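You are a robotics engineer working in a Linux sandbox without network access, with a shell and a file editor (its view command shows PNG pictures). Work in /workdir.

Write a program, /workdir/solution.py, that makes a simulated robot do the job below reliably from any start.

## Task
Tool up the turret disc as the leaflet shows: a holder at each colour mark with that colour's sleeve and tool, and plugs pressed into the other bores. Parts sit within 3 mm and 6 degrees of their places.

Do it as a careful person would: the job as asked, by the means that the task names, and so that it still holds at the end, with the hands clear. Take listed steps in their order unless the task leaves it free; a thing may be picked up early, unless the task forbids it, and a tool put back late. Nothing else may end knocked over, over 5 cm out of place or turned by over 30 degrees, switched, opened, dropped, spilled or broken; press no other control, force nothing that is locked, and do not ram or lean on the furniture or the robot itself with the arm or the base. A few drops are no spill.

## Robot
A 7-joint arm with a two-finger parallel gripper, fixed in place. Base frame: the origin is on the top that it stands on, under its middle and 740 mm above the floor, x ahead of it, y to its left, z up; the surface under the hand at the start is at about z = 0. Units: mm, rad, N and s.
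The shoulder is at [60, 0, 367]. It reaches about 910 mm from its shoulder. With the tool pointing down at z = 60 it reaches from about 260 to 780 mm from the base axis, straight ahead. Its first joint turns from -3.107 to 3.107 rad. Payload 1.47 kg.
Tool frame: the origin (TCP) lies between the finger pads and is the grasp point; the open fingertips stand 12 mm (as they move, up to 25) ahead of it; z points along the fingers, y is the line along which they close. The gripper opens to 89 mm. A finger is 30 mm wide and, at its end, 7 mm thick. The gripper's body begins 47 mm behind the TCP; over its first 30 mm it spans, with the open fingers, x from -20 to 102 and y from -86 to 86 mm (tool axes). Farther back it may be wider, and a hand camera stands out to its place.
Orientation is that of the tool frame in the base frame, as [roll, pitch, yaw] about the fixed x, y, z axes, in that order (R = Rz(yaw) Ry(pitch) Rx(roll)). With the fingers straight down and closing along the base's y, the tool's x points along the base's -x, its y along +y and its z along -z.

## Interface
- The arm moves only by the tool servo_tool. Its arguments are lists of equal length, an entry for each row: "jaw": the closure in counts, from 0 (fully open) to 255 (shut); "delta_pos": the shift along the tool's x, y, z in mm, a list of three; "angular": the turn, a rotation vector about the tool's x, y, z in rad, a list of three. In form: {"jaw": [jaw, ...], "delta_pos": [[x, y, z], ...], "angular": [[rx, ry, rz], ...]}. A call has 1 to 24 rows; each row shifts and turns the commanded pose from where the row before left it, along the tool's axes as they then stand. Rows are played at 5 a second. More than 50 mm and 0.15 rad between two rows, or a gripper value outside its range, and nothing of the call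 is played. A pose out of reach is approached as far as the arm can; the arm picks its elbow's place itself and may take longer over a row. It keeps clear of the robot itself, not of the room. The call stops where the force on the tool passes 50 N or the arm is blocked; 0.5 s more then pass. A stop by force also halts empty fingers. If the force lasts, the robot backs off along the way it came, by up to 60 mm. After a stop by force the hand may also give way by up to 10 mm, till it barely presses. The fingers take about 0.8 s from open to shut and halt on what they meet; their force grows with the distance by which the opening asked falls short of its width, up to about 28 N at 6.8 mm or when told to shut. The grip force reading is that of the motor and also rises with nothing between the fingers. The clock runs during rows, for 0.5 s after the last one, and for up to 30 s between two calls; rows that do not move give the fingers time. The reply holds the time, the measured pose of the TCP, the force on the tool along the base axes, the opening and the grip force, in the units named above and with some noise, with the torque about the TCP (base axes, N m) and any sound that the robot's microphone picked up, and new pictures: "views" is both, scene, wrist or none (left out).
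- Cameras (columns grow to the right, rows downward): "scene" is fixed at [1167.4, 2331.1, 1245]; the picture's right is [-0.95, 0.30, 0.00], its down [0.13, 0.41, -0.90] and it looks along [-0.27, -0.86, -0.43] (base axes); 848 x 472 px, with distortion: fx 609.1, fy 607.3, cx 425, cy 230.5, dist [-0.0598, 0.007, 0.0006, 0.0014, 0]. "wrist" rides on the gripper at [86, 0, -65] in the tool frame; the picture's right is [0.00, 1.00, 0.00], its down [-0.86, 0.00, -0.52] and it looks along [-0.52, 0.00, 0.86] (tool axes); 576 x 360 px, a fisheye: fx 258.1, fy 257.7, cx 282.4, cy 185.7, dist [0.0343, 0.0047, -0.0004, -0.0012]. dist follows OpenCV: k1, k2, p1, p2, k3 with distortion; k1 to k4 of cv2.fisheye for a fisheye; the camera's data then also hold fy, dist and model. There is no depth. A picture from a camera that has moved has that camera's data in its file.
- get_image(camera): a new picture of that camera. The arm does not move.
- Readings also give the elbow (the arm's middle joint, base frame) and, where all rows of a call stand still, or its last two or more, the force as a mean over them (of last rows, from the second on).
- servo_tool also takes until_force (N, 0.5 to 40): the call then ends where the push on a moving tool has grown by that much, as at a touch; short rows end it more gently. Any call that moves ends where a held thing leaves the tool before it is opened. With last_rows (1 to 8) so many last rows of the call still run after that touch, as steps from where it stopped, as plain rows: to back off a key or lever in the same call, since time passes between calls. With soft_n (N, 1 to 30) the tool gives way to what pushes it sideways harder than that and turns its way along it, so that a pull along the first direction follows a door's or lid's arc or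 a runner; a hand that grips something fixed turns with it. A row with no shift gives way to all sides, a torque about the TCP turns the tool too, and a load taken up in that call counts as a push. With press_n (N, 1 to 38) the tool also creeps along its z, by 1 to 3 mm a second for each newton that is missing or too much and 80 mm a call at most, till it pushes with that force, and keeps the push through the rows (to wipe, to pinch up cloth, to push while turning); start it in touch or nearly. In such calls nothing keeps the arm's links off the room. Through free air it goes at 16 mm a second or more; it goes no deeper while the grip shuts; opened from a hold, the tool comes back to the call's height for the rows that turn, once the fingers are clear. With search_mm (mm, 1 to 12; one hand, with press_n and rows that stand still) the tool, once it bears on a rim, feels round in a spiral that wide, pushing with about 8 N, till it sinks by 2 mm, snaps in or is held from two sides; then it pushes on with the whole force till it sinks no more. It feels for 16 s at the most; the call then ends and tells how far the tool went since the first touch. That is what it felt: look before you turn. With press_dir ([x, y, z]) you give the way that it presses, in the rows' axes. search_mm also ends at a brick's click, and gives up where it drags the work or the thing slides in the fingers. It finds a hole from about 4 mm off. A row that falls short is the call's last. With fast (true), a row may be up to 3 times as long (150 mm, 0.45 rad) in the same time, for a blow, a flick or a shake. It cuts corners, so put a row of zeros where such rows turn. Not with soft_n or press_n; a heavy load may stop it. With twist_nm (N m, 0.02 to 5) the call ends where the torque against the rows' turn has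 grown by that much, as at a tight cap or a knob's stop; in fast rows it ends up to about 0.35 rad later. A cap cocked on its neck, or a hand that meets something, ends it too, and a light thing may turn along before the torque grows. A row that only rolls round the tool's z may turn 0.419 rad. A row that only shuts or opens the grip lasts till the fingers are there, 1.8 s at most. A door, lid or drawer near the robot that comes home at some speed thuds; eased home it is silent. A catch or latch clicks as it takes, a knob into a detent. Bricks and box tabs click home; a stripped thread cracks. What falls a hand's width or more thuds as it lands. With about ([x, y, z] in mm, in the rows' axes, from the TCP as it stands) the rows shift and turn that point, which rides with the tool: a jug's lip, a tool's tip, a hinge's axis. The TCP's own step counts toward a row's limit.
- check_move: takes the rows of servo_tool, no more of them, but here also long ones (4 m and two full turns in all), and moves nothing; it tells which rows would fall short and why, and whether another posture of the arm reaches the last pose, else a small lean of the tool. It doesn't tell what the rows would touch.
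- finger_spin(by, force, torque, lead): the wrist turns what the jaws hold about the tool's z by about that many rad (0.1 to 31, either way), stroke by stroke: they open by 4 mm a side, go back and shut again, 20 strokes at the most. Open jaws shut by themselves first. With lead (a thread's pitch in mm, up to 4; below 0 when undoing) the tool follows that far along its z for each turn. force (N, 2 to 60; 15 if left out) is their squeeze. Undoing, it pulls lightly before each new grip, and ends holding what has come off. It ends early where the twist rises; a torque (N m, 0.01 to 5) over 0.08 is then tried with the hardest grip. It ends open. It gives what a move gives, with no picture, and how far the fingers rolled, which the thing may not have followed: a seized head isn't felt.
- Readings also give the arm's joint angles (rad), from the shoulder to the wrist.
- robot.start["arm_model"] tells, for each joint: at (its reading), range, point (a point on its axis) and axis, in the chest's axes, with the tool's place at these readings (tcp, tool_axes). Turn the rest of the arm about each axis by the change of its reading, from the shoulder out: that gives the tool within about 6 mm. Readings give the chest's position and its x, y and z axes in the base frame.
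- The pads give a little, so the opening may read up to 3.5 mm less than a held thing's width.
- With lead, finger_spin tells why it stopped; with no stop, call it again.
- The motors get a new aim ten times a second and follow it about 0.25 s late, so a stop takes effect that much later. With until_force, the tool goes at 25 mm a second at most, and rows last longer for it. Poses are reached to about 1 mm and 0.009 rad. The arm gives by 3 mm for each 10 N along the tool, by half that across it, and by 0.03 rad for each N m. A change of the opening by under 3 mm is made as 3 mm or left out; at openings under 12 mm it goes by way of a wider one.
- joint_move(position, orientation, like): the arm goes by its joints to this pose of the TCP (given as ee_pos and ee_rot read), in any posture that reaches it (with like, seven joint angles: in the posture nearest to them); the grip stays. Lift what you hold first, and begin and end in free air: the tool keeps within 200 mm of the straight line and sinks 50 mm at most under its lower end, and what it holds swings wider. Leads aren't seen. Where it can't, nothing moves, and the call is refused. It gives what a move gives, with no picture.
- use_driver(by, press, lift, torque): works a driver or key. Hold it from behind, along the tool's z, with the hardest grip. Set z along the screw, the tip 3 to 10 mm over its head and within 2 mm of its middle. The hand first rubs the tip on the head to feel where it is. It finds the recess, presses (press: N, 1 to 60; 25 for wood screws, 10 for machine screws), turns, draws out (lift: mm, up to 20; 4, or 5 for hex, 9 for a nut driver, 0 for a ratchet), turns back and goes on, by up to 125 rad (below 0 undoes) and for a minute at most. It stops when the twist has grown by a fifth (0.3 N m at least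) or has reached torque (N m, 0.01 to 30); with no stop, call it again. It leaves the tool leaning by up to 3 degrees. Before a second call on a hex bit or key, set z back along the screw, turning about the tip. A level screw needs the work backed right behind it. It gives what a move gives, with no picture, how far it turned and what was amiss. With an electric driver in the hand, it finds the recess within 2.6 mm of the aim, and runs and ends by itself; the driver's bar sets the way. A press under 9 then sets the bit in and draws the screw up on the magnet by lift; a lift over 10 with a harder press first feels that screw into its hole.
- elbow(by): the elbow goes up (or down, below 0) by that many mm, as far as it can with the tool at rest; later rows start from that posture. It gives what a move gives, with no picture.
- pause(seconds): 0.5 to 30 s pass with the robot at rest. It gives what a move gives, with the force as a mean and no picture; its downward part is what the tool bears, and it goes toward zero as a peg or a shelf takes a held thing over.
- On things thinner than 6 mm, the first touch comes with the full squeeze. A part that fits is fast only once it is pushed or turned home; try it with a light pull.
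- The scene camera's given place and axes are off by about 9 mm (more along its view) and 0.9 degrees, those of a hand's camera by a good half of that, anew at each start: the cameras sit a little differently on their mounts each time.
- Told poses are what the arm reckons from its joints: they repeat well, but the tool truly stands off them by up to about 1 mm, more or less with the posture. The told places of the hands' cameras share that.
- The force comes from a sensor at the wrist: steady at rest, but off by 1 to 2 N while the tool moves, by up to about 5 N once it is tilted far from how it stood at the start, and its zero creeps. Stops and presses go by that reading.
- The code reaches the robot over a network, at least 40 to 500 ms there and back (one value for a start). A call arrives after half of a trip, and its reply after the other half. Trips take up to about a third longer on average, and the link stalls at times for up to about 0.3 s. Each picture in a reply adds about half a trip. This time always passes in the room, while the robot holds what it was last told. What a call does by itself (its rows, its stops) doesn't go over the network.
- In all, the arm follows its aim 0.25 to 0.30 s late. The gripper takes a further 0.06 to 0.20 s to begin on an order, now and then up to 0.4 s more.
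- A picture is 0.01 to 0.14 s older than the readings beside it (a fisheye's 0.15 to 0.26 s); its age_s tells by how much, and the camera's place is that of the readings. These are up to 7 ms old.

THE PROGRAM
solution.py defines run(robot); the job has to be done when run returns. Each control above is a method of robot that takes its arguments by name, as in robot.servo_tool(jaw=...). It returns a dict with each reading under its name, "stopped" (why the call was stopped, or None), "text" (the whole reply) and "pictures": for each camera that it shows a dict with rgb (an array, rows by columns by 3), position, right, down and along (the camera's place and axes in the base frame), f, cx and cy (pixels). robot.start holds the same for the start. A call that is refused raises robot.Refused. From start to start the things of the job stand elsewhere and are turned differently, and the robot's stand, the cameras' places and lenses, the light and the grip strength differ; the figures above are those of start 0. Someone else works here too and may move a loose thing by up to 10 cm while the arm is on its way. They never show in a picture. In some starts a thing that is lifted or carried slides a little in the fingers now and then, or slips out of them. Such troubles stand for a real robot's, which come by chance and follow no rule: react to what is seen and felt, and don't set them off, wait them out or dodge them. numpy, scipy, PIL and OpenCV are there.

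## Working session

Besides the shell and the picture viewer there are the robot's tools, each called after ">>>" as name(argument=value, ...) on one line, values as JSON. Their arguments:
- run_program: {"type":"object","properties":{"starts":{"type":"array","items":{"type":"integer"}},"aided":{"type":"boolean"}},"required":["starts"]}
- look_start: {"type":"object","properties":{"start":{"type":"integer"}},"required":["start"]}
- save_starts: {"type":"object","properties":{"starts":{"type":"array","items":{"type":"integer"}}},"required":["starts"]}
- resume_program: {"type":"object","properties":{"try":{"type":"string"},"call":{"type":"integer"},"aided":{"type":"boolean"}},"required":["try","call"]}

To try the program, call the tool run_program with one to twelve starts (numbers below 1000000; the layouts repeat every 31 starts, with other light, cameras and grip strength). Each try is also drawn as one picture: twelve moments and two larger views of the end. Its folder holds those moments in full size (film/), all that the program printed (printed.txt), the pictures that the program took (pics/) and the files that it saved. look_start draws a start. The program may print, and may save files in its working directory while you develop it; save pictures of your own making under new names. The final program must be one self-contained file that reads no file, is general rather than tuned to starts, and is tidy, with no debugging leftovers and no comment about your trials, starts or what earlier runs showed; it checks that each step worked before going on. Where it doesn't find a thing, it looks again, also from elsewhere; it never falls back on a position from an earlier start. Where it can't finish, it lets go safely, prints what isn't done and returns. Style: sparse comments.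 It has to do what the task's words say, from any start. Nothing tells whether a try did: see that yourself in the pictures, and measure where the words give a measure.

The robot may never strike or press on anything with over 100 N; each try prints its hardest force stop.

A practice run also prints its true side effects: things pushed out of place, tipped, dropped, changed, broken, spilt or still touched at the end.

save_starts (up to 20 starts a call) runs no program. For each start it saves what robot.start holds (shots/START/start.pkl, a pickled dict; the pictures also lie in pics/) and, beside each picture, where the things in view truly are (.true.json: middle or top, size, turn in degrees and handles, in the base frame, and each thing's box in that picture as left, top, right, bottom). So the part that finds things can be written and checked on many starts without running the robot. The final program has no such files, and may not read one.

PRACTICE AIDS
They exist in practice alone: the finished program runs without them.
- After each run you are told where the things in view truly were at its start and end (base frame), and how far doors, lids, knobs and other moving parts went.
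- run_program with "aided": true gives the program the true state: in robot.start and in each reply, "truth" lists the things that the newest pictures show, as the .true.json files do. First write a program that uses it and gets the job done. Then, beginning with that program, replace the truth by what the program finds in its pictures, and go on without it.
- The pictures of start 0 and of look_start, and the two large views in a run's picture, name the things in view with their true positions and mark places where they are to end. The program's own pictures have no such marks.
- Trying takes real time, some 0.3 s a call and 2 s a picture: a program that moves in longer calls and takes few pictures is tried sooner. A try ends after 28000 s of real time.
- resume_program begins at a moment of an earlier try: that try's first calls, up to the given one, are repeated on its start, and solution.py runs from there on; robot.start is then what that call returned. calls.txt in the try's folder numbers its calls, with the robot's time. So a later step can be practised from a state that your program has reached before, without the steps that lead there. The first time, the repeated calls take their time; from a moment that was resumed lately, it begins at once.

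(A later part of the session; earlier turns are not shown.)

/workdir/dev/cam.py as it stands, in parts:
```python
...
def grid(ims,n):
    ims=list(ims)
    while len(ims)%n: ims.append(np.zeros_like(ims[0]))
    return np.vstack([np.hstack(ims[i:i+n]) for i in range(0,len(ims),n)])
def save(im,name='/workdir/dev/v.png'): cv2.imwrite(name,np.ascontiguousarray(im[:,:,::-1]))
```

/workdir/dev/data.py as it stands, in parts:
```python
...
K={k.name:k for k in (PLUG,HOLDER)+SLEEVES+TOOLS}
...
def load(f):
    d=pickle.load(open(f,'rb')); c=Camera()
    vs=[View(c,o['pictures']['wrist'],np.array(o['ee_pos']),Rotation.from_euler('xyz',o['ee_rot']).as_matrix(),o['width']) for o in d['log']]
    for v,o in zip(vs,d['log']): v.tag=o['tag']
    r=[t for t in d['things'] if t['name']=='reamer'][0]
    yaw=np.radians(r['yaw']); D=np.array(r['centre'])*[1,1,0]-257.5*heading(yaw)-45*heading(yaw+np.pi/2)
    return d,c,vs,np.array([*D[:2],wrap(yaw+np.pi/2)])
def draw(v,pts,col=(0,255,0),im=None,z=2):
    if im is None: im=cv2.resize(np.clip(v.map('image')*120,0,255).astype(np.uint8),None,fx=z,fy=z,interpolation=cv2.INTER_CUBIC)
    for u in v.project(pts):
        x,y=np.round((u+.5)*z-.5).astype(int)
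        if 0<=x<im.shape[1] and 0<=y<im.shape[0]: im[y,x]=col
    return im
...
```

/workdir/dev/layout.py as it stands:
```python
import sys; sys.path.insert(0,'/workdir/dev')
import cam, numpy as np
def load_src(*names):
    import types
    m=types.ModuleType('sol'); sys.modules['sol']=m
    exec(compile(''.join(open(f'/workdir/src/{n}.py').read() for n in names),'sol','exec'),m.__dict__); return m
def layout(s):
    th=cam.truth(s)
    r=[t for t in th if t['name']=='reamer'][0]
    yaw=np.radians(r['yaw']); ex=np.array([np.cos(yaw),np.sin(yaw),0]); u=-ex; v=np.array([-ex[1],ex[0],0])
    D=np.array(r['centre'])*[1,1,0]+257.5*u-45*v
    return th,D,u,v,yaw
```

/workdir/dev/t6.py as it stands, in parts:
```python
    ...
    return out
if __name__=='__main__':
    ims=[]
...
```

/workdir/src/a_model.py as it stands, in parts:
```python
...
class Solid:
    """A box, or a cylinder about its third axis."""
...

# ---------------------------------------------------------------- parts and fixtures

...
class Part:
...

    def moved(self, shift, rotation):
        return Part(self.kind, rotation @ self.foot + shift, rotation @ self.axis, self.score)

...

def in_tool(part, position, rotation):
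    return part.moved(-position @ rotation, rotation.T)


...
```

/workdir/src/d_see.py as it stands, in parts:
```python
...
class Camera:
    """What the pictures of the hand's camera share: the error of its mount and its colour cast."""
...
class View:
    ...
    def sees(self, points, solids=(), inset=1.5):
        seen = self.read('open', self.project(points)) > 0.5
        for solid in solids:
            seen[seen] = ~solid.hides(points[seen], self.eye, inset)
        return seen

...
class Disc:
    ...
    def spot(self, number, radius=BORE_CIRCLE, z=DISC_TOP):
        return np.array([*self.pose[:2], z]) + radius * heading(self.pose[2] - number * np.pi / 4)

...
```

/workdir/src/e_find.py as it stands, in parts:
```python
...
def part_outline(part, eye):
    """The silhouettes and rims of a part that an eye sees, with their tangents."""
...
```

>>> run_program(starts=[11], aided=true)

```text
start 11: the program ran to its end; ended at 1805 s after 889 calls; force stops 0; side effects: none; picture: runs/012_start11/film.png
truly, at the start (base frame, mm): tool holder middle [728.0, 348.0, 36.0], turned -131.0 degrees; red sleeve middle [289.0, -24.0, 19.0], turned 75.0 degrees; spot drill middle [326.0, -117.0, 51.0], turned -135.0 degrees; tool holder middle [534.0, 220.0, 36.0], turned 73.0 degrees; green sleeve middle [218.0, -126.0, 25.0], turned -135.0 degrees; reamer middle [287.0, -156.0, 66.0], turned -135.0 degrees; tool holder middle [711.0, 209.0, 42.0], turned -135.0 degrees; blue sleeve middle [179.0, -165.0, 25.0], turned -135.0 degrees; twist drill middle [248.0, -195.0, 69.0], turned -135.0 degrees; tool holder middle [654.0, 152.0, 42.0], turned -135.0 degrees; core drill middle [209.0, -234.0, 61.0], turned -135.0 degrees; blanking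 plug middle [506.0, 447.0, 12.0], turned -169.0 degrees; blanking plug middle [605.0, 336.0, 12.0], turned -94.0 degrees; blanking plug middle [398.0, 371.0, 12.0], turned 122.0 degrees; blanking plug middle [430.0, 257.0, 12.0], turned 14.0 degrees; leaflet middle [523.0, -174.0, 133.0], turned -133.0 degrees
truly, at the end (base frame, mm): tool holder middle [489.0, 110.0, 66.0], turned 160.0 degrees; red sleeve middle [490.0, 6.0, 93.0], turned 22.0 degrees; spot drill middle [489.0, 6.0, 117.0], turned -110.0 degrees; tool holder middle [489.0, 6.0, 66.0], turned 85.0 degrees; green sleeve middle [384.0, 6.0, 93.0], turned -44.0 degrees; reamer middle [384.0, 6.0, 132.0], turned -101.0 degrees; tool holder middle [385.0, 110.0, 66.0], turned -111.0 degrees; blue sleeve middle [385.0, 110.0, 93.0], turned -31.0 degrees; twist drill middle [385.0, 110.0, 135.0], turned -73.0 degrees; tool holder middle [385.0, 6.0, 66.0], turned 170.0 degrees; core drill middle [489.0, 110.0, 127.0], turned -20.0 degrees; blanking plug middle [437.0, 132.0, 66.0], turned 166.0 degrees; blanking plug middle [363.0, 58.0, 66.0], turned -79.0 degrees; blanking plug middle [511.0, 58.0, 66.0], turned 78.0 degrees; blanking plug middle [437.0, -16.0, 66.0], turned -21.0 degrees; leaflet middle [523.0, -174.0, 133.0], turned -133.0 degrees
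Trying again: the hand did not get there (out of reach).
Trying again: the hand did not get there (out of reach).
Trying again: the tool holder is not where it was.
Trying again: the tool holder does not go in.
Trying again: the hand did not get there (out of reach).
Trying again: the hand did not get there (out of reach).
Trying again: the hand did not get there (out of reach).
The disc is tooled up.
```

```bash
cd /workdir; grep -v '^        [a-z]* *[a-z]* f\[' runs/012_start11/log.txt | cut -c1-230 | head -230
```

```text
  23   39.3     swing off [ 2.3 -0.5 -0.4  1.7 -0.2  1.7  0.2] [ 1.7 -0.4  0.   1.7 -0.   1.6  0. ]
  50   95.7 loose 20s True 15 
  50   95.7 explored 120s [436.8  57.5  -0.8] [ 0.2 -1.1 -2.9] [-0.3  0.1 -0.1]
  50   95.7 == STEP blanking plug 1
  50   95.7 pick blanking plug f[430.2 256.3   0. ] a[0. 0. 1.] s1.00 
        held blanking plug f[ 0.   0.  39.4] a[ 0.  0. -1.] s0.00 short 0.0 cost 0.6 
        pick yaw 35 tz [ 0.  0. -1.] w 42 lift 6 c 0.1 q [ 0.6  0.5  0.   2.3 -0.   0.3 -0. ] out [0. 0. 1.] away [0. 0. 1.] 
        put  yaw -0 tz [ 0.  0. -1.] w 42 lift 20 c 0.3 q [-0.   0.2  0.   2.6 -0.   0.3 -0. ] out [0. 0. 1.] away [0. 0. 1.]
  55  129.4   refit v15 blanking plug [0.1 0.1 0. ] ang 0.0 1.02
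  58  134.6   refit v16 blanking plug [0.  0.2 0. ] ang 0.0 1.02
  63  144.9     swing off [ 0.3 -0.  -0.3  2.6  0.   0.6 -0. ] [-0.   0.   0.   2.6 -0.   0.6 -0. ]
  64  147.0   held v17 dfoot [-0.   0.2 -0. ] dhead [-0.1  0.2 -0. ] ang 0.1 0.81 w 28.0 0s
  64  147.0   drift v17 [-0.  -0.4  0.3]
  66  151.4   held v18 dfoot [-0.1  0.3  0.1] dhead [-0.1  0.3  0.1] ang -0.1 0.94 w 28.0 0s
  66  151.4   drift v18 [ 0.1 -0.1  0.3]
  70  157.0     stop: stopped in row 7: the force on the tool changed by as much as was asked; the commanded pose now lies on the ro [] [436.7 -16.   98.3] F [-0.2 -0.1 -0.9] w 28.0
  71  158.9     stop:  ['heard: snap'] [437.1 -16.   93.5] F [-6.2 -0.1 13.5] w 28.0
  71  158.9     press (18, 5) {} [437.1 -16.   93.5] F [-6.2 -0.1 13.5]
  71  158.9   inserted foot [ 0.3  0.1 -0.1] F [-6.2 -0.1 13.5]
  74  166.8     swing off [ 0.2  0.  -0.3  2.6  0.   0.5 -0.1] [-0.   0.   0.   2.6 -0.   0.5 -0. ]
  76  172.7     stop: stopped in row 14: the force on the tool changed by as much as was asked; the commanded pose now lies on the r [] [436.5 -16.2 102.5] F [-0.4 -0.3  0.5] w 0.0
  77  174.8     press (28, 6) {} [436.7 -16.1 102.2] F [-10.3   0.1  25. ]
  78  177.8   pressed, proud -0.2
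  79  179.1   drift v19 [ 0.1 -0.1  0.1]
  79  179.1   seen proud -0.6
  79  179.1 fit done 82s
  79  179.1 == STEP blanking plug 3
  79  179.1 pick blanking plug f[605.5 335.6   0. ] a[0. 0. 1.] s0.98 
        held blanking plug f[ 0.   0.  39.4] a[ 0.  0. -1.] s0.00 short 0.0 cost 0.7 
        pick yaw -5 tz [ 0.  0. -1.] w 42 lift 6 c 0.2 q [ 0.6  1.   0.   1.4 -0.   0.8  0.6] out [0. 0. 1.] away [0. 0. 1.] 
        put  yaw 10 tz [ 0.  0. -1.] w 42 lift 20 c 0.3 q [ 0.2  0.1  0.   2.8 -0.   0.2  0. ] out [0. 0. 1.] away [0. 0. 1.]
  84  189.6   refit v20 blanking plug [ 0.  -0.5  0. ] ang 0.0 1.04
  87  195.0   refit v21 blanking plug [ 0.2 -0.   0. ] ang 0.0 0.83
  94  208.1   held v22 dfoot [-2.   0.5  1.1] dhead [-1.7  0.5  1.1] ang -1.4 0.89 w 28.0 0s
  94  208.1   drift v22 [ 0.1 -0.2 -0.2]
  96  212.9   held v23 dfoot [ 0.1 -0.  -0.2] dhead [ 0.1 -0.  -0.2] ang 0.3 0.87 w 28.0 0s
  96  212.9   drift v23 [-0.1 -0.2 -0. ]
 100  218.4     stop: stopped in row 8: the force on the tool changed by as much as was asked; the commanded pose now lies on the ro [] [362.8  58.3  98.1] F [ 0.  -0.4 -2.3] w 28.0
 101  220.3     press (18, 5) {} [363.8  58.5  96.6] F [-6.5 -1.6 15.8]
 101  220.3   inserted foot [0.1 0.1 2.5] F [-6.5 -1.6 15.8]
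 106  233.0     stop: stopped in row 14: the force on the tool changed by as much as was asked; the commanded pose now lies on the r [] [362.6  58.1 106.7] F [-0.4 -0.4  0.6] w 0.0
 107  235.0     stop:  ['heard: snap'] [361.9  58.  102.3] F [-8.9 -2.8 22.6] w 0.0
 107  235.0     press (28, 6) {} [361.9  58.  102.3] F [-8.9 -2.8 22.6]
 108  238.0   pressed, proud -0.1
 109  239.2   drift v24 [ 0.1 -0.2  0.1]
 109  239.2   seen proud -0.1
 109  239.2 fit done 61s
 109  239.2 == STEP blanking plug 5
 109  239.2 pick blanking plug f[505.9 445.9   0. ] a[0. 0. 1.] s0.97 
        held blanking plug f[ 0.   0.  39.4] a[ 0.  0. -1.] s0.00 short 0.0 cost 0.6 
        pick yaw 45 tz [ 0.  0. -1.] w 42 lift 6 c 0.1 q [ 0.8  1.   0.   1.5 -0.   0.7  0. ] out [0. 0. 1.] away [0. 0. 1.] 
        put  yaw 20 tz [ 0.  0. -1.] w 42 lift 20 c 0.3 q [ 0.3  0.3  0.   2.5 -0.   0.4 -0. ] out [0. 0. 1.] away [0. 0. 1.]
 114  249.1   refit v25 blanking plug [0.2 0.1 0. ] ang 0.0 0.96
 117  254.6   refit v26 blanking plug [0.1 0.2 0. ] ang 0.0 0.82
 123  267.1   held v27 dfoot [-0.   0.3  0.2] dhead [-0.1  0.3  0.2] ang 0.1 0.80 w 27.6 0s
 123  267.1   drift v27 [-0.2 -1.2  0.1]
 125  271.5   held v28 dfoot [0.2 0.  0.1] dhead [0.2 0.  0.1] ang -0.0 0.95 w 27.6 0s
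 125  271.5   drift v28 [-0.1 -0.   0.1]
 127  275.0     stop: stopped in row 8: the force on the tool changed by as much as was asked; the commanded pose now lies on the ro [] [437.1 132.   98.4] F [ 0.7 -0.1 -0.9] w 27.6
 128  276.8     stop:  ['heard: snap'] [437.1 132.1  93.4] F [-5.5 -2.1 13.4] w 27.6
 128  276.8     press (18, 5) {} [437.1 132.1  93.4] F [-5.5 -2.1 13.4]
 128  276.8   inserted foot [-0.   0.3 -0.4] F [-5.5 -2.1 13.4]
 133  289.6     stop: stopped in row 14: the force on the tool changed by as much as was asked; the commanded pose now lies on the r [] [436.3 131.2 102.3] F [-0.5  0.   0.9] w 0.0
 134  291.6     press (28, 6) {} [436.8 131.3 102. ] F [-10.2  -3.7  25. ]
 135  294.7   pressed, proud -0.4
 136  296.0   drift v29 [-0.1 -0.1  0.1]
 136  296.0   seen proud -0.3
 136  296.0 fit done 49s
 136  296.0 == STEP blanking plug 7
 136  296.0 pick blanking plug f[398.5 371.1   0. ] a[0. 0. 1.] s0.98 
        held blanking plug f[ 0.   0.  39.4] a[ 0.  0. -1.] s0.00 short 0.0 cost 0.6 
        pick yaw 50 tz [ 0.  0. -1.] w 42 lift 6 c 0.1 q [ 0.8  0.6  0.   2.1 -0.   0.4 -0. ] out [0. 0. 1.] away [0. 0. 1.] 
        put  yaw 5 tz [ 0.  0. -1.] w 42 lift 20 c 0.3 q [ 0.1  0.4  0.   2.3 -0.   0.4  0. ] out [0. 0. 1.] away [0. 0. 1.]
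 140  303.9   refit v30 blanking plug [-0.1 -0.2  0. ] ang 0.0 1.01
 143  309.2   refit v31 blanking plug [0.2 0.1 0. ] ang 0.0 0.91
 149  321.4   held v32 dfoot [-0.1  0.1  0.1] dhead [-0.1  0.1  0.1] ang -0.1 0.84 w 28.0 0s
 149  321.4   drift v32 [ 0.2 -0.4  0.1]
 151  325.9   held v33 dfoot [0.1 0.2 0.1] dhead [0.1 0.2 0.1] ang 0.1 0.91 w 28.0 0s
 151  325.9   drift v33 [0.3 0.2 0.3]
 155  331.6     stop: stopped in row 8: the force on the tool changed by as much as was asked; the commanded pose now lies on the ro [] [510.1  58.3  98.9] F [ 0.5  0.1 -0.6] w 28.0
 156  333.4     press (18, 5) {} [511.6  58.2  97.4] F [-5.7 -1.  14.7]
 156  333.4   inserted foot [1.4 0.3 3.4] F [-5.7 -1.  14.7]
 161  346.3     stop: stopped in row 14: the force on the tool changed by as much as was asked; the commanded pose now lies on the r [] [510.6  57.7 106.9] F [-0.2 -0.2  0.3] w 0.0
 162  348.3     stop:  ['heard: snap'] [510.7  57.7 102. ] F [-10.2  -1.2  21.8] w 0.0
 162  348.3     press (28, 6) {} [510.7  57.7 102. ] F [-10.2  -1.2  21.8]
 163  351.3   pressed, proud -0.4
 164  352.6   drift v34 [ 0.2 -0.1  0.2]
 164  352.6   seen proud -0.3
 164  352.6 fit done 63s
 164  352.6 == STEP tool holder 0
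 164  352.6 pick tool holder f[534.1 219.8   0. ] a[0. 0. 1.] s0.85 
        held tool holder f[ 0.   0.  70.5] a[ 0.  0. -1.] s0.00 short 0.0 cost 0.5 
        pick yaw 30 tz [ 0.  0. -1.] w 58 lift 6 c 0.3 q [ 0.4  0.6  0.   2.  -0.   0.5 -0.1] out [0. 0. 1.] away [0. 0. 1.] 
        put  yaw 40 tz [ 0.  0. -1.] w 58 lift 44 c 0.2 q [ 0.   0.3  0.   2.4 -0.   0.4 -0.7] out [0. 0. 1.] away [0. 0. 1.]
 167  359.3   refit v35 tool holder [-0.1 -0.2  0. ] ang 0.0 0.62
 170  364.6   refit v36 tool holder [-0.4 -0.1  0. ] ang 0.0 0.55
 174  373.4   !! pick the hand did not get there (out of reach)
 174  373.4   !! fit the hand did not get there (out of reach)
 174  373.4 SURVEY
 194  409.1     swing off [ 2.3 -0.5 -0.4  1.6 -0.2  1.7  0.2] [ 1.7 -0.4  0.   1.7 -0.   1.6  0. ]
 221  459.6 review 4
 221  459.6 loose 17s True 14 
 221  459.6 == STEP tool holder 0
 221  459.6 pick tool holder f[534.2 220.    0. ] a[0. 0. 1.] s0.83 
        held tool holder f[ 0.   0.  70.5] a[ 0.  0. -1.] s0.00 short 0.0 cost 0.5 
        pick yaw 30 tz [ 0.  0. -1.] w 58 lift 6 c 0.3 q [ 0.4  0.6  0.   2.  -0.   0.5 -0.1] out [0. 0. 1.] away [0. 0. 1.] 
        put  yaw 40 tz [ 0.  0. -1.] w 58 lift 44 c 0.2 q [ 0.   0.3  0.   2.4 -0.   0.4 -0.7] out [0. 0. 1.] away [0. 0. 1.]
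 225  485.2   refit v51 tool holder [-0.1 -0.3  0. ] ang 0.0 0.64
 228  490.5   refit v52 tool holder [-0.3 -0.2  0. ] ang 0.0 0.58
 232  499.0   !! pick the hand did not get there (out of reach)
 232  499.0   !! fit the hand did not get there (out of reach)
 232  499.0 SURVEY
 252  533.5     swing off [ 2.3 -0.5 -0.4  1.7 -0.2  1.7  0.2] [ 1.7 -0.4  0.   1.7 -0.   1.6  0. ]
 279  586.6 review 4
 279  586.6 loose 15s True 14 
 279  586.6 == STEP tool holder 0
 279  586.6 pick tool holder f[533.5 219.    0. ] a[0. 0. 1.] s0.83 
        held tool holder f[ 0.   0.  70.5] a[ 0.  0. -1.] s0.00 short 0.0 cost 0.5 
        pick yaw 30 tz [ 0.  0. -1.] w 58 lift 6 c 0.3 q [ 0.4  0.6  0.   2.  -0.   0.5 -0.1] out [0. 0. 1.] away [0. 0. 1.] 
        put  yaw 40 tz [ 0.  0. -1.] w 58 lift 44 c 0.2 q [ 0.   0.3  0.   2.4 -0.   0.4 -0.7] out [0. 0. 1.] away [0. 0. 1.]
 283  610.7   refit v67 tool holder [-0.2 -0.6  0. ] ang 0.0 0.63
 286  616.0   refit v68 tool holder [-0.2 -0.2  0. ] ang 0.0 0.56
 292  626.7   held v69 dfoot [-0.6  0.3 -0.2] dhead [-0.1  0.3 -0.2] ang -0.5 0.80 w 42.4 0s
 292  626.7   drift v69 [ 0.   0.  -0.3]
 294  631.4   held v70 dfoot [ 0.  -0.1 -0.1] dhead [-0.  -0.1 -0.1] ang 0.1 0.72 w 42.4 0s
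 294  631.4   drift v70 [-0.1  0.  -0.1]
 298  639.7     stop: stopped in row 18: the force on the tool changed by as much as was asked; the commanded pose now lies on the r [] [489.1   5.5 101.2] F [ 0.4  0.4 -3.2] w 42.4
 298  639.7   inserted foot [-0.4  0.1  0.5] F [ 0.4  0.4 -3.2]
 301  645.8   drift v71 [ 0.1  0.3 -0.2]
 301  645.8   seen proud -1.8
 302  647.2   drift v72 [ 0.   0.3 -0.2]
 302  647.2   seen proud -1.9
 302  647.2 fit done 80s
 302  647.2 == STEP tool holder 2
 302  647.2 pick tool holder f[729.  348.8   0. ] a[0. 0. 1.] s0.85 
        held tool holder f[-7.5  0.  70. ] a[ 0.139  0.    -0.99 ] s0.00 short 0.0 cost 1.3 
        pick yaw 30 tz [ 0.1  0.1 -1. ] w 58 lift 6 c 0.1 q [ 0.5  1.4  0.   0.6  0.   1.  -0. ] out [0. 0. 1.] away [0. 0. 1.] 
        put  yaw -40 tz [ 0.1 -0.1 -1. ] w 58 lift 44 c 0.7 q [-0.   0.1  0.   2.8 -0.6  0.2  1.2] out [0. 0. 1.] away [0. 0. 1.]
 307  656.0   refit v73 tool holder [2.4 0.8 0. ] ang 0.0 0.00
 307  656.0   !! pick the tool holder is not where it was
 307  656.0   !! fit the tool holder is not where it was
 307  656.0 SURVEY
 328  694.0     swing off [ 2.3 -0.4 -0.3  1.6 -0.2  1.7  0.2] [ 1.7 -0.4  0.   1.7 -0.   1.6  0. ]
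 355  744.0 review 5
 355  744.0 loose 15s True 14 
 355  744.0 == STEP tool holder 2
 355  744.0 pick tool holder f[654.2 151.9   6. ] a[0. 0. 1.] s0.81 
        held tool holder f[ 0.   0.  70.5] a[ 0.  0. -1.] s0.00 short 0.0 cost 0.5 
        pick yaw 15 tz [ 0.  0. -1.] w 58 lift 26 c 0.4 q [ 0.3  0.8  0.   1.6 -0.   0.7 -0. ] out [0. 0. 1.] away [0. 0. 1.] 
        put  yaw -40 tz [ 0.  0. -1.] w 58 lift 44 c 0.2 q [ 0.   0.1  0.   2.8 -0.   0.3  0.7] out [0. 0. 1.] away [0. 0. 1.]
 359  768.1   refit v88 tool holder [ 0.1 -0.5  0. ] ang 0.0 0.72
 362  773.3   refit v89 tool holder [ 0.3 -0.   0. ] ang 0.0 0.59
 369  786.8   held v90 dfoot [0.4 0.4 0.4] dhead [0.4 0.4 0.4] ang 0.0 0.63 w 44.0 0s
 369  786.8   drift v90 [ 0.  -0.1 -0.2]
 371  791.6   held v91 dfoot [-0.2  0.   1.3] dhead [-0.6  0.   1.3] ang 0.4 0.63 w 44.0 0s
 371  791.6   drift v91 [ 0.2 -0.2 -0.1]
 374  798.8   inserted foot [-0.2  0.1 -1.5] F [-0.7  0.8  1.4]
 377  806.5   drift v92 [-0.3 -0.2 -0.2]
 377  806.5   seen proud -2.2
 378  808.0   drift v93 [-0.3 -0.2 -0.2]
 378  808.0   seen proud -2.2
 378  808.0 fit done 87s
 378  808.0 == STEP tool holder 4
 378  808.0 pick tool holder f[711.  207.8   6. ] a[0. 0. 1.] s0.79 
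        held tool holder f[ 0.   0.  70.5] a[ 0.  0. -1.] s0.00 short 0.0 cost 0.5 
        pick yaw 20 tz [ 0.  0. -1.] w 58 lift 26 c 0.4 q [ 0.3  1.1  0.   1.1  0.   1.  -0. ] out [0. 0. 1.] away [0. 0. 1.] 
        put  yaw 45 tz [ 0.  0. -1.] w 58 lift 44 c 0.1 q [ 0.3  0.1  0.   2.7 -0.   0.3 -0.5] out [0. 0. 1.] away [0. 0. 1.]
 383  817.8   refit v94 tool holder [0.  0.4 0. ] ang 0.0 0.70
 386  823.2   refit v95 tool holder [ 0.1 -0.3  0. ] ang 0.0 0.63
 393  836.4   held v96 dfoot [ 0.3  0.1 -0.1] dhead [-0.1  0.1 -0.1] ang 0.4 0.75 w 43.6 0s
 393  836.4   drift v96 [-0.1  0.3  0.4]
 395  841.2   held v97 dfoot [-0.1 -0.2 -0.4] dhead [-0.3 -0.2 -0.4] ang 0.2 0.70 w 43.6 0s
 395  841.2   drift v97 [-0.1  0.1  0.4]
 398  848.4     stop: stopped in row 18: the force on the tool changed by as much as was asked; the commanded pose now lies on the r [] [384.6 110.2 101.1] F [ 0.7  1.1 -3.2] w 43.6
 398  848.4   inserted foot [-0.2  0.   0.6] F [ 0.7  1.1 -3.2]
 401  854.3   drift v98 [ 0.3  0.  -0.1]
 401  854.3   seen proud -0.5
 402  855.8   drift v99 [0.3 0.  0. ]
 402  855.8   seen proud -2.1
 402  855.8 fit done 71s
 402  855.8 == STEP tool holder 6
 402  855.8 pick tool holder f[817.7 389.4  20.8] a[-0.904 -0.428  0.003] s0.78 
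        held tool holder f[32.5  0.  59.7] a[-0.602  0.    -0.799] s0.00 short 0.0 cost 3.4 
        pick yaw 25 tz [ 0.7  0.3 -0.6] w 51 lift 6 c 0.5 q [ 0.5  1.4 -0.1  1.2  0.1 -0.4  0.1] out [0. 0. 1.] away [0. 0. 1.] 
        put  yaw -45 tz [-0.4  0.4 -0.8] w 58 lift 44 c 0.6 q [ 0.   0.6 -0.   1.9  0.5  1.1  0.5] out [0. 0. 1.] away [0. 0. 1.]
 407  863.8   refit v100 tool holder [-0.2 -0.3 -0.4] ang 1.6 0.98
 410  869.2   refit v101 tool holder [-0.1 -0.1  0.1] ang 0.4 0.86
 417  883.9   held v102 dfoot [1.4 0.5 0.3] dhead [1.3 0.4 0.4] ang 0.2 0.80 w 43.6 0s
 417  883.9   drift v102 [ 0.  -0.2 -0.3]
 419  888.4   held v103 dfoot [-0.1  0.1 -0. ] dhead [-0.1  0.1  0. ] ang 0.0 0.83 w 43.6 0s
 419  888.4   drift v103 [ 0.3 -0.4  0. ]
 423  894.5     stop: stopped in row 10: the force on the tool changed by as much as was asked; the commanded pose now lies on the r [] [496.7 103.1 118.6] F [-0.2  0.7 -5. ] w 43.6
 425  897.9     stop: stopped in row 3: the force on the tool changed by as much as was asked; the commanded pose now lies on the ro [] [496.8 103.  118.1] F [-1.   1.8 -4.7] w 43.6
 427  901.2     stop: stopped in row 4: the force on the tool changed by as much as was asked; the commanded pose now lies on the ro [] [496.7 103.2 117.8] F [-0.1  0.7 -4.8] w 43.6
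 429  904.5     stop: stopped in row 3: the force on the tool changed by as much as was asked; the commanded pose now lies on the ro [] [496.7 103.1 117.6] F [ 0.1  1.2 -4.2] w 43.6
 431  908.4   !! insert the tool holder does not go in
 431  908.4   !! fit the tool holder does not go in
 431  908.4 set down tool holder f[329.9 360.    0. ] a[0. 0. 1.] s0.00
 436  915.6   held v104 dfoot [-2.5 -0.4  2.3] dhead [-0.3 -0.4  0.7] ang -3.0 0.94 w 43.6 0s
 438  921.6     stop: stopped in row 8: the force on the tool changed by as much as was asked; the commanded pose now lies on the ro [] [335.5 368.5  68.1] F [ 1.2  1.5 -3.6] w 43.6
 440  926.4 SURVEY
 460  963.8     swing off [ 2.3 -0.4 -0.4  1.6 -0.2  1.7  0.2] [ 1.7 -0.4  0.   1.7 -0.   1.6  0. ]
 487 1015.6 review 7
 487 1015.6 loose 14s True 14 
 487 1015.6 == STEP tool holder 6
 487 1015.6 pick tool holder f[331.  362.2   0. ] a[0. 0. 1.] s0.84 
        held tool holder f[ 0.   0.  70.5] a[ 0.  0. -1.] s0.00 short 0.0 cost 0.3 
        pick yaw 55 tz [ 0.  0. -1.] w 58 lift 6 c 0.1 q [ 0.9  0.5  0.   2.3 -0.   0.4 -0. ] out [0. 0. 1.] away [0. 0. 1.] 
        put  yaw -40 tz [ 0.  0. -1.] w 58 lift 44 c 0.2 q [ 0.3  0.4  0.   2.3 -0.   0.4  0.9] out [0. 0. 1.] away [0. 0. 1.]
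 491 1039.0   refit v119 tool holder [-0.3 -0.4  0. ] ang 0.0 0.64
 494 1044.3   refit v120 tool holder [ 0.2 -0.2  0. ] ang 0.0 0.55
 498 1052.8   !! pick the hand did not get there (out of reach)
 498 1052.8   !! fit the hand did not get there (out of reach)
 498 1052.8 SURVEY
 518 1090.8     swing off [ 2.4 -0.5 -0.4  1.6 -0.2  1.7  0.2] [ 1.7 -0.4  0.   1.7 -0.   1.6  0. ]
 523 1098.3     swing off [ 2.4 -0.7 -0.5  2.4 -0.4  1.1  0.3] [ 1.7 -0.6  0.   2.4 -0.   1.1  0. ]
 549 1151.2 review 7
 549 1151.2 loose 13s True 14 
 549 1151.2 == STEP tool holder 6
 549 1151.2 pick tool holder f[330.6 361.7   0. ] a[0. 0. 1.] s0.85 
        held tool holder f[ 0.   0.  70.5] a[ 0.  0. -1.] s0.00 short 0.0 cost 0.3 
        pick yaw 55 tz [ 0.  0. -1.] w 58 lift 6 c 0.1 q [ 0.9  0.5  0.   2.3 -0.   0.4 -0. ] out [0. 0. 1.] away [0. 0. 1.] 
        put  yaw -40 tz [ 0.  0. -1.] w 58 lift 44 c 0.2 q [ 0.3  0.4  0.   2.3 -0.   0.4  0.9] out [0. 0. 1.] away [0. 0. 1.]
 553 1173.9   refit v135 tool holder [0.  0.2 0. ] ang 0.0 0.62
 556 1179.2   refit v136 tool holder [ 0.1 -0.5  0. ] ang 0.0 0.55
 562 1190.2   held v137 dfoot [-0.1  0.5  1.3] dhead [-0.1  0.4  1.3] ang 0.1 0.66 w 43.2 0s
 562 1190.2   drift v137 [ 0.2 -0.2  0.2]
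 564 1195.1   held v138 dfoot [0.1 0.2 0.9] dhead [-0.3  0.2  0.9] ang 0.4 0.68 w 43.2 0s
 564 1195.1   drift v138 [ 0.1 -0.1 -0.1]
 568 1201.0     stop: stopped in row 7: the force on the tool changed by as much as was asked; the commanded pose now lies on the ro [] [489.4 110.1 132.3] F [ 0.5  0.9 -4.7] w 43.2
```

```bash
cd /workdir && grep -v '^        [a-z]* *[a-z]* f\[' runs/012_start11/log.txt | grep -v 'swing off\|drift\|^        p' | cut -c1-200 | sed 's/the force on the tool changed by as much as was asked; the commanded pose now lies on the ro*//' | tail -n +172
```

```text
 574 1213.9 == STEP blue sleeve 4
 574 1213.9 pick blue sleeve f[ 179.6 -165.1    6. ] a[0. 0. 1.] s0.82 
        held blue sleeve f[ 0.   0.  54.4] a[ 0.  0. -1.] s0.00 short 0.0 cost 2.6 
 586 1230.1     stop:  ["out of reach, approached as far as the arm can: row 1 (row 1: the arm would meet the robot's body; short by 12.0 mm and 0.0 rad)"] [ 180.3 -167.6  124. ] F [ 0.7  1.  -0.2] w 
 586 1230.1   !! swing the hand did not get there (out of reach)
 586 1230.1   !! pick the hand did not get there (out of reach)
 586 1230.1   !! fit the hand did not get there (out of reach)
 586 1230.1 SURVEY
 632 1315.2 review 8
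 632 1315.2 loose 9s True 14 
 632 1315.2 == STEP blue sleeve 4
 632 1315.2 pick blue sleeve f[ 179.4 -165.1    6. ] a[0. 0. 1.] s0.81 
        held blue sleeve f[ 0.   0.  54.4] a[ 0.  0. -1.] s0.00 short 0.0 cost 2.6 
 643 1344.3   refit v155 blue sleeve [-0.5 -1.   0. ] ang 0.0 0.79
 646 1349.6   refit v156 blue sleeve [ 0. -0.  0.] ang 0.0 0.77
 653 1363.5   held v157 dfoot [-1.4  0.3 -0.6] dhead [-1.2  0.3 -0.6] ang -0.3 0.89 w 27.6 0s
 655 1368.0   held v158 dfoot [0.2 0.1 0.2] dhead [0.1 0.2 0.2] ang 0.2 0.87 w 27.6 0s
 657 1373.0     stop: stopped in row 14:  [] [386.7 111.1 129.1] F [1.1 0.7 0.3] w 27.6
 657 1373.0   inserted foot [1.2 0.2 0.2] F [1.1 0.7 0.3]
 660 1379.2   seen proud -0.8
 661 1380.6   seen proud -0.7
 661 1380.6 fit done 78s
 661 1380.6 == STEP green sleeve 2
 661 1380.6 pick green sleeve f[ 218.  -126.1    6. ] a[0. 0. 1.] s0.92 
        held green sleeve f[ 0.   0.  54.4] a[ 0.  0. -1.] s0.00 short 0.0 cost 2.6 
 671 1395.8     stop:  ["out of reach, approached as far as the arm can: row 1 (row 1: the arm would meet the robot's body; short by 5.0 mm and 0.0 rad)"] [ 218.6 -130.3  137.4] F [1.1 0.9 0. ] w 34.8
 672 1396.8     stop:  ["out of reach, approached as far as the arm can: row 1 (row 1: the arm would meet the robot's body; short by 15.0 mm and 0.0 rad)"] [ 218.9 -130.5  136.3] F [1.2 0.9 0. ] w 34.
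 672 1396.8   !! swing the hand did not get there (out of reach)
 672 1396.8   !! pick the hand did not get there (out of reach)
 672 1396.8   !! fit the hand did not get there (out of reach)
 672 1396.8 SURVEY
 717 1479.1 review 9
 717 1479.1 loose 8s True 14 
 717 1479.1 == STEP green sleeve 2
 717 1479.1 pick green sleeve f[ 218.2 -125.8    6. ] a[0. 0. 1.] s0.94 
        held green sleeve f[ 0.   0.  54.4] a[ 0.  0. -1.] s0.00 short 0.0 cost 2.6 
 725 1506.5   refit v175 green sleeve [-0.3 -0.7  0. ] ang 0.0 0.87
 728 1511.9   refit v176 green sleeve [-0.3 -0.6  0. ] ang 0.0 0.76
 735 1525.5   held v177 dfoot [-1.2  0.4 -0.6] dhead [-1.   0.4 -0.6] ang -0.4 0.76 w 28.0 0s
 737 1530.3   held v178 dfoot [0.3 0.1 0.1] dhead [0.2 0.1 0.1] ang 0.2 0.76 w 28.0 0s
 741 1537.7     stop: stopped in row 14:  [] [385.4   5.8 128.6] F [1.  1.4 0.1] w 28.0
 741 1537.7   inserted foot [1.2 0.1 0.2] F [1.  1.4 0.1]
 744 1543.6   seen proud -0.8
 745 1545.1   seen proud -0.8
 745 1545.1 fit done 95s
 745 1545.1 == STEP red sleeve 0
 745 1545.1 pick red sleeve f[288.8 -24.3   0. ] a[0. 0. 1.] s0.94 
        held red sleeve f[ 9.6  0.  52.9] a[-0.292  0.    -0.956] s0.00 short 3.7 cost 3.9 
 749 1553.0   refit v181 red sleeve [0.1 0.2 0. ] ang 0.0 0.93
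 752 1558.3   refit v182 red sleeve [-0.3 -0.1  0. ] ang 0.0 0.80
 758 1570.1   held v183 dfoot [ 0.2  0.4 -0.1] dhead [ 0.3  0.3 -0.1] ang -0.0 1.04 w 26.0 0s
 760 1574.6   held v184 dfoot [ 0.  -0.1 -0.2] dhead [-0.  -0.  -0.2] ang 0.0 0.97 w 26.0 0s
 764 1581.2   inserted foot [0.1 0.3 4.3] F [ 1.6  0.8 -0.7]
 767 1587.5   seen proud -0.6
 768 1589.0   seen proud -0.7
 768 1589.0 fit done 75s
 768 1589.0 == STEP core drill 6
 768 1589.0 pick core drill f[ 209. -234.    6.] a[0. 0. 1.] s0.74 
        held core drill f[  0.    0.  104.1] a[ 0.  0. -1.] s0.00 short 0.0 cost 0.5 
 773 1597.9   refit v187 core drill [-0.1  1.5  0. ] ang 0.0 0.42
 776 1603.2   refit v188 core drill [0.1 0.  0. ] ang 0.0 0.42
 783 1618.8   held v189 dfoot [ 0.7 -0.1  0.2] dhead [ 0.5 -0.1  0.2] ang 0.3 0.76 w 20.0 0s
 785 1623.5   held v190 dfoot [1.  0.  0.2] dhead [0.7 0.  0.3] ang 0.4 0.71 w 20.0 0s
 787 1628.7   inserted foot [ 0.5 -0.1 -0.5] F [-0.2  1.1  3.6]
 790 1635.4   seen proud -0.0
 790 1635.4 fit done 71s
 790 1635.4 == STEP twist drill 4
 790 1635.4 pick twist drill f[ 248.1 -194.1    6. ] a[0. 0. 1.] s0.70 
        held twist drill f[  0.    0.  119.1] a[ 0.  0. -1.] s0.00 short 0.0 cost 0.5 
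 795 1645.1   refit v192 twist drill [-0.8 -1.1  0. ] ang 0.0 0.67
 798 1650.3   refit v193 twist drill [0.4 0.2 0. ] ang 0.0 0.68
 805 1665.0   held v194 dfoot [-4.1  0.4  8. ] dhead [-5.   0.5  8. ] ang 1.1 0.94 w 16.0 0s
 807 1668.0   held v195 dfoot [ 0.1 -0.2 -0. ] dhead [-0.  -0.1 -0. ] ang 0.1 0.94 w 16.0 0s
 809 1672.5   held v196 dfoot [0.4 0.1 0. ] dhead [0.1 0.2 0. ] ang 0.2 0.86 w 16.0 0s
 812 1677.2     stop: stopped in row 8:  [] [391.2 111.7 231.1] F [ 1.1  0.7 -1.4] w 16.0
 814 1682.9   inserted foot [-1.2 -0.2 -3.1] F [0.1 0.6 0.4]
 817 1688.8   seen proud 0.7
 817 1688.8 fit done 86s
 817 1688.8 == STEP reamer 2
 817 1688.8 pick reamer f[ 286.5 -156.     6. ] a[0. 0. 1.] s0.87 
 822 1698.2   refit v198 reamer [ 0.  -0.2  0. ] ang 0.0 0.82
 825 1703.7   refit v199 reamer [-0.1 -0.1  0. ] ang 0.0 0.82
 831 1715.1   held v200 dfoot [-0.2  0.4  0.1] dhead [-0.   0.4  0.1] ang -0.2 0.82 w 11.6 0s
 833 1719.5   held v201 dfoot [ 0.3 -0.   0.1] dhead [ 0.1 -0.   0.1] ang 0.2 0.82 w 11.6 0s
 837 1727.9     stop: stopped in row 19:  [] [384.7   5.9 185.8] F [1.9 1.2 0.1] w 11.6
 837 1727.9   inserted foot [ 1.3 -0.4 -0.1] F [1.9 1.2 0.1]
 840 1734.0   seen proud -0.3
 840 1734.0 fit done 72s
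 840 1734.0 == STEP spot drill 0
 840 1734.0 pick spot drill f[ 325.4 -117.5    6. ] a[0. 0. 1.] s0.78 
        held spot drill f[ 0.  0. 83.] a[ 0.  0. -1.] s0.00 short 0.0 cost 0.5 
 844 1740.6   refit v203 spot drill [ 0.6 -0.2  0. ] ang 0.0 0.76
 847 1745.7   refit v204 spot drill [-0.3 -0.3  0. ] ang 0.0 0.80
 853 1758.4   held v205 dfoot [-0.5  0.2 -0.2] dhead [-0.3  0.2 -0.2] ang -0.2 0.88 w 10.0 0s
 855 1763.0   held v206 dfoot [0.1 0.4 0.1] dhead [0.1 0.3 0.1] ang 0.0 0.89 w 10.0 0s
 857 1769.4     stop: stopped in row 19:  [] [490.5   5.8 154.9] F [0.9 1.1 0.8] w 10.0
 857 1769.4   inserted foot [ 1.1  0.3 -0.2] F [0.9 1.1 0.8]
 860 1775.5   seen proud -0.3
 860 1775.5 fit done 54s
 871 1797.6 review 15
 874 1804.4 END 2358s
```

```bash
cd /workdir/dev && cat > rv.py <<'E'
from data import *
def run_views(name):
    d=pickle.load(open(glob.glob(f'/workdir/runs/{name}/views.pkl')[0],'rb')); c=Camera(); c.mount,c.gain=d['mount'],d['gain']
    vs=[]
    for k,o in enumerate(d['views']):
        v=View(c,o['pic'],o['position'],o['rotation'],o['width']); v.o=o; v.number=k; vs.append(v)
        v.held=o['held'] and Part(K[o['held'][0]],*o['held'][1:])
        v.loose=[Part(K[n],f,a) for n,f,a in o['loose']]
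        if d['disc']: v.seated={(K[n],b):Part(K[n],Disc(*d['disc']).spot(b,z=K[n].seat_z)) for n,b in o['seated']}
    d['fix']=[Solid(*f) for f in d['fixtures']]
    return d,vs
def overlay(v,parts=None,z=2,crop=None):
    if parts is None: parts=v.loose+list(getattr(v,'seated',{}).values())+([v.held.moved(v.position,v.rotation)] if v.held else [])
    pts=np.concatenate([part_outline(p,v.eye)[0] for p in parts]) if parts else np.zeros((0,3))
    im=draw(v,pts[v.sees(pts)] if len(pts) else pts,z=z)
    if crop: im=im[crop[1]*z:crop[3]*z,crop[0]*z:crop[2]*z].copy()
    cv2.putText(im,str(v.number),(5,20),0,.7,(255,255,0),2); return im
if __name__=='__main__':
    d,vs=run_views(sys.argv[1]); a=sys.argv[2:]
    if a[0]=='c': cam.save(cam.grid([overlay(vs[int(k)],z=2,crop=(150,70,420,360)) for k in a[1:]],3))
    else: cam.save(cam.grid([overlay(vs[int(k)],z=1) for k in a],3))
E
python3 rv.py 012_start11 c 35 36 69 70 73 103
```

```text
(no output)
```

View /workdir/dev/v.png

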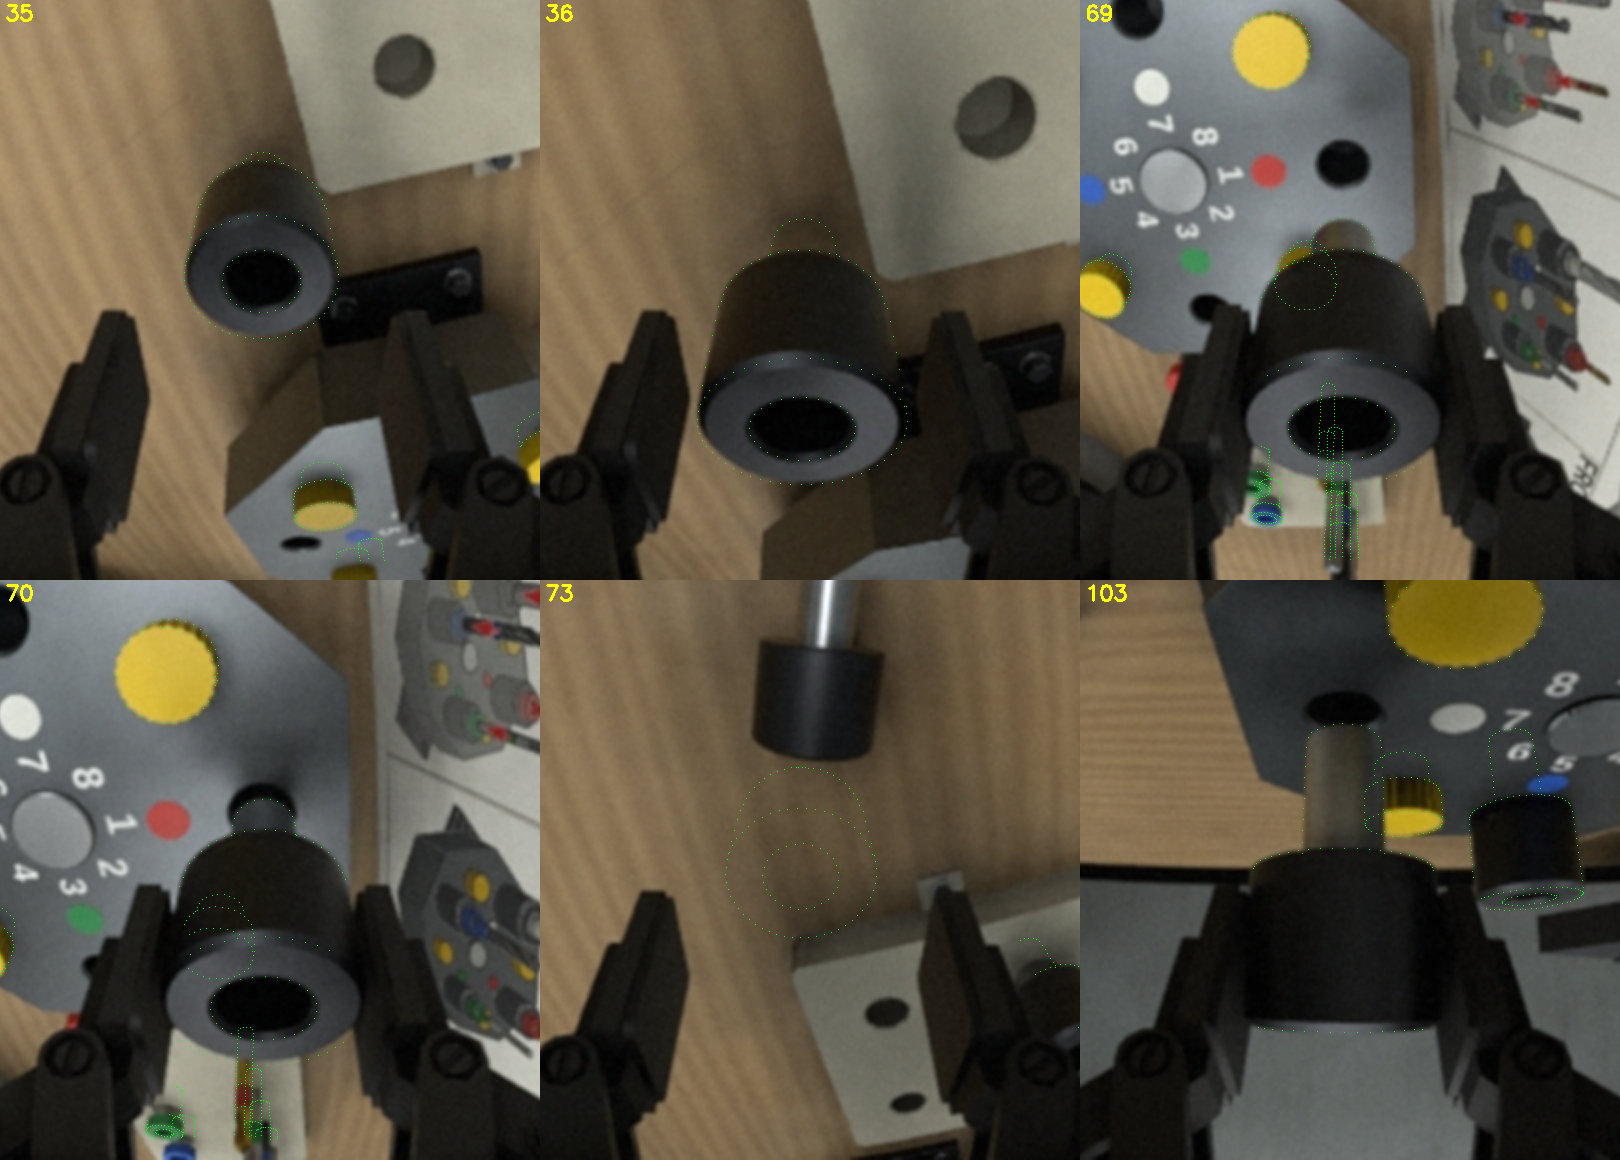

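```bash
cd /workdir && grep -A8 '== STEP \(blue\|green\) sleeve' runs/012_start11/log.txt | grep -v 'refit\|held\|SURVEY\|!!' | cut -c1-330; sed -n 575,590p runs/012_start11/calls.txt | tr '\n' ';'; grep -A3 '== STEP core' runs/012_start11/log.txt | cut -c1-200
```

```text
 574 1213.9 == STEP blue sleeve 4
 574 1213.9 pick blue sleeve f[ 179.6 -165.1    6. ] a[0. 0. 1.] s0.82 
        pick yaw -85 tz [ 0.  0. -1.] w 35 lift 26 c 2.2 q [-0.9  0.1  0.3  3.   1.1 -0.  -0.3] out [0. 0. 1.] away [0. 0. 1.] 
        put  yaw 20 tz [ 0.  0. -1.] w 35 lift 36 c 0.4 q [ 0.3  0.   0.   2.7 -0.   0.4 -0. ] out [0. 0. 1.] away [0. 0. 1.]
 581 1224.6     swing off [-1.2 -0.7  0.4  3.1  0.4  0.7  0.3] [-1.5 -0.8  0.8  3.1  0.8  0.8  0. ]
 586 1230.1     stop:  ["out of reach, approached as far as the arm can: row 1 (row 1: the arm would meet the robot's body; short by 12.0 mm and 0.0 rad)"] [ 180.3 -167.6  124. ] F [ 0.7  1.  -0.2] w 58.0
--
 632 1315.2 == STEP blue sleeve 4
 632 1315.2 pick blue sleeve f[ 179.4 -165.1    6. ] a[0. 0. 1.] s0.81 
        pick yaw -85 tz [ 0.  0. -1.] w 35 lift 26 c 2.2 q [-0.9  0.1  0.3  3.   1.1 -0.  -0.3] out [0. 0. 1.] away [0. 0. 1.] 
        put  yaw 20 tz [ 0.  0. -1.] w 35 lift 36 c 0.4 q [ 0.3  0.   0.   2.7 -0.   0.4 -0. ] out [0. 0. 1.] away [0. 0. 1.]
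 641 1341.1     swing off [-0.6 -0.4 -0.5  3.2 -0.5  0.4  0.9] [-1.5 -0.5  1.   3.1  0.9  0.5 -0. ]
--
 661 1380.6 == STEP green sleeve 2
 661 1380.6 pick green sleeve f[ 218.  -126.1    6. ] a[0. 0. 1.] s0.92 
        pick yaw -90 tz [ 0.  0. -1.] w 35 lift 26 c 2.2 q [-0.6  0.1  0.3  3.   1.2 -0.   0.1] out [0. 0. 1.] away [0. 0. 1.] 
        put  yaw -0 tz [ 0.  0. -1.] w 35 lift 36 c 0.4 q [ 0.  -0.   0.   2.8 -0.   0.4  0. ] out [0. 0. 1.] away [0. 0. 1.]
 668 1392.4     swing off [-0.9 -0.7  0.4  3.2  0.4  0.7  0.6] [-1.2 -0.9  0.9  3.1  0.9  0.9  0.4]
 671 1395.8     stop:  ["out of reach, approached as far as the arm can: row 1 (row 1: the arm would meet the robot's body; short by 5.0 mm and 0.0 rad)"] [ 218.6 -130.3  137.4] F [1.1 0.9 0. ] w 34.8
 672 1396.8     stop:  ["out of reach, approached as far as the arm can: row 1 (row 1: the arm would meet the robot's body; short by 15.0 mm and 0.0 rad)"] [ 218.9 -130.5  136.3] F [1.2 0.9 0. ] w 34.8
--
 717 1479.1 == STEP green sleeve 2
 717 1479.1 pick green sleeve f[ 218.2 -125.8    6. ] a[0. 0. 1.] s0.94 
        pick yaw -90 tz [ 0.  0. -1.] w 35 lift 26 c 2.2 q [-0.6  0.1  0.3  3.   1.2 -0.   0.1] out [0. 0. 1.] away [0. 0. 1.] 
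        put  yaw -0 tz [ 0.  0. -1.] w 35 lift 36 c 0.4 q [ 0.  -0.   0.   2.8 -0.   0.4  0. ] out [0. 0. 1.] away [0. 0. 1.]
 723 1503.2     swing off [ 0.1 -0.6 -1.2  3.1 -1.1  0.6  1.6] [-1.3 -0.5  1.   3.1  1.   0.5  0.3]
575 1216.3 s joint_move;576 1218.1 s joint_move;577 1219.6 s servo_tool;578 1220.8 s servo_tool;579 1222.1 s servo_tool;580 1223.4 s servo_tool;581 1224.6 s servo_tool;582 1226.0 s servo_tool;583 1227.0 s servo_tool;584 1228.1 s servo_tool;585 1229.1 s servo_tool;586 1230.1 s servo_tool;587 1231.7 s joint_move;588 1234.4 s joint_move;589 1237.0 s servo_tool;590 1238.2 s servo_tool; 768 1589.0 == STEP core drill 6
 768 1589.0 pick core drill f[ 209. -234.    6.] a[0. 0. 1.] s0.74 
        held core drill f[  0.    0.  104.1] a[ 0.  0. -1.] s0.00 short 0.0 cost 0.5 
        pick yaw -100 tz [ 0.  0. -1.] w 34 lift 26 c 0.4 q [-1.  -0.1  0.   2.9 -0.   0.3  0.7] out [0. 0. 1.] away [0. 0. 1.] 
```

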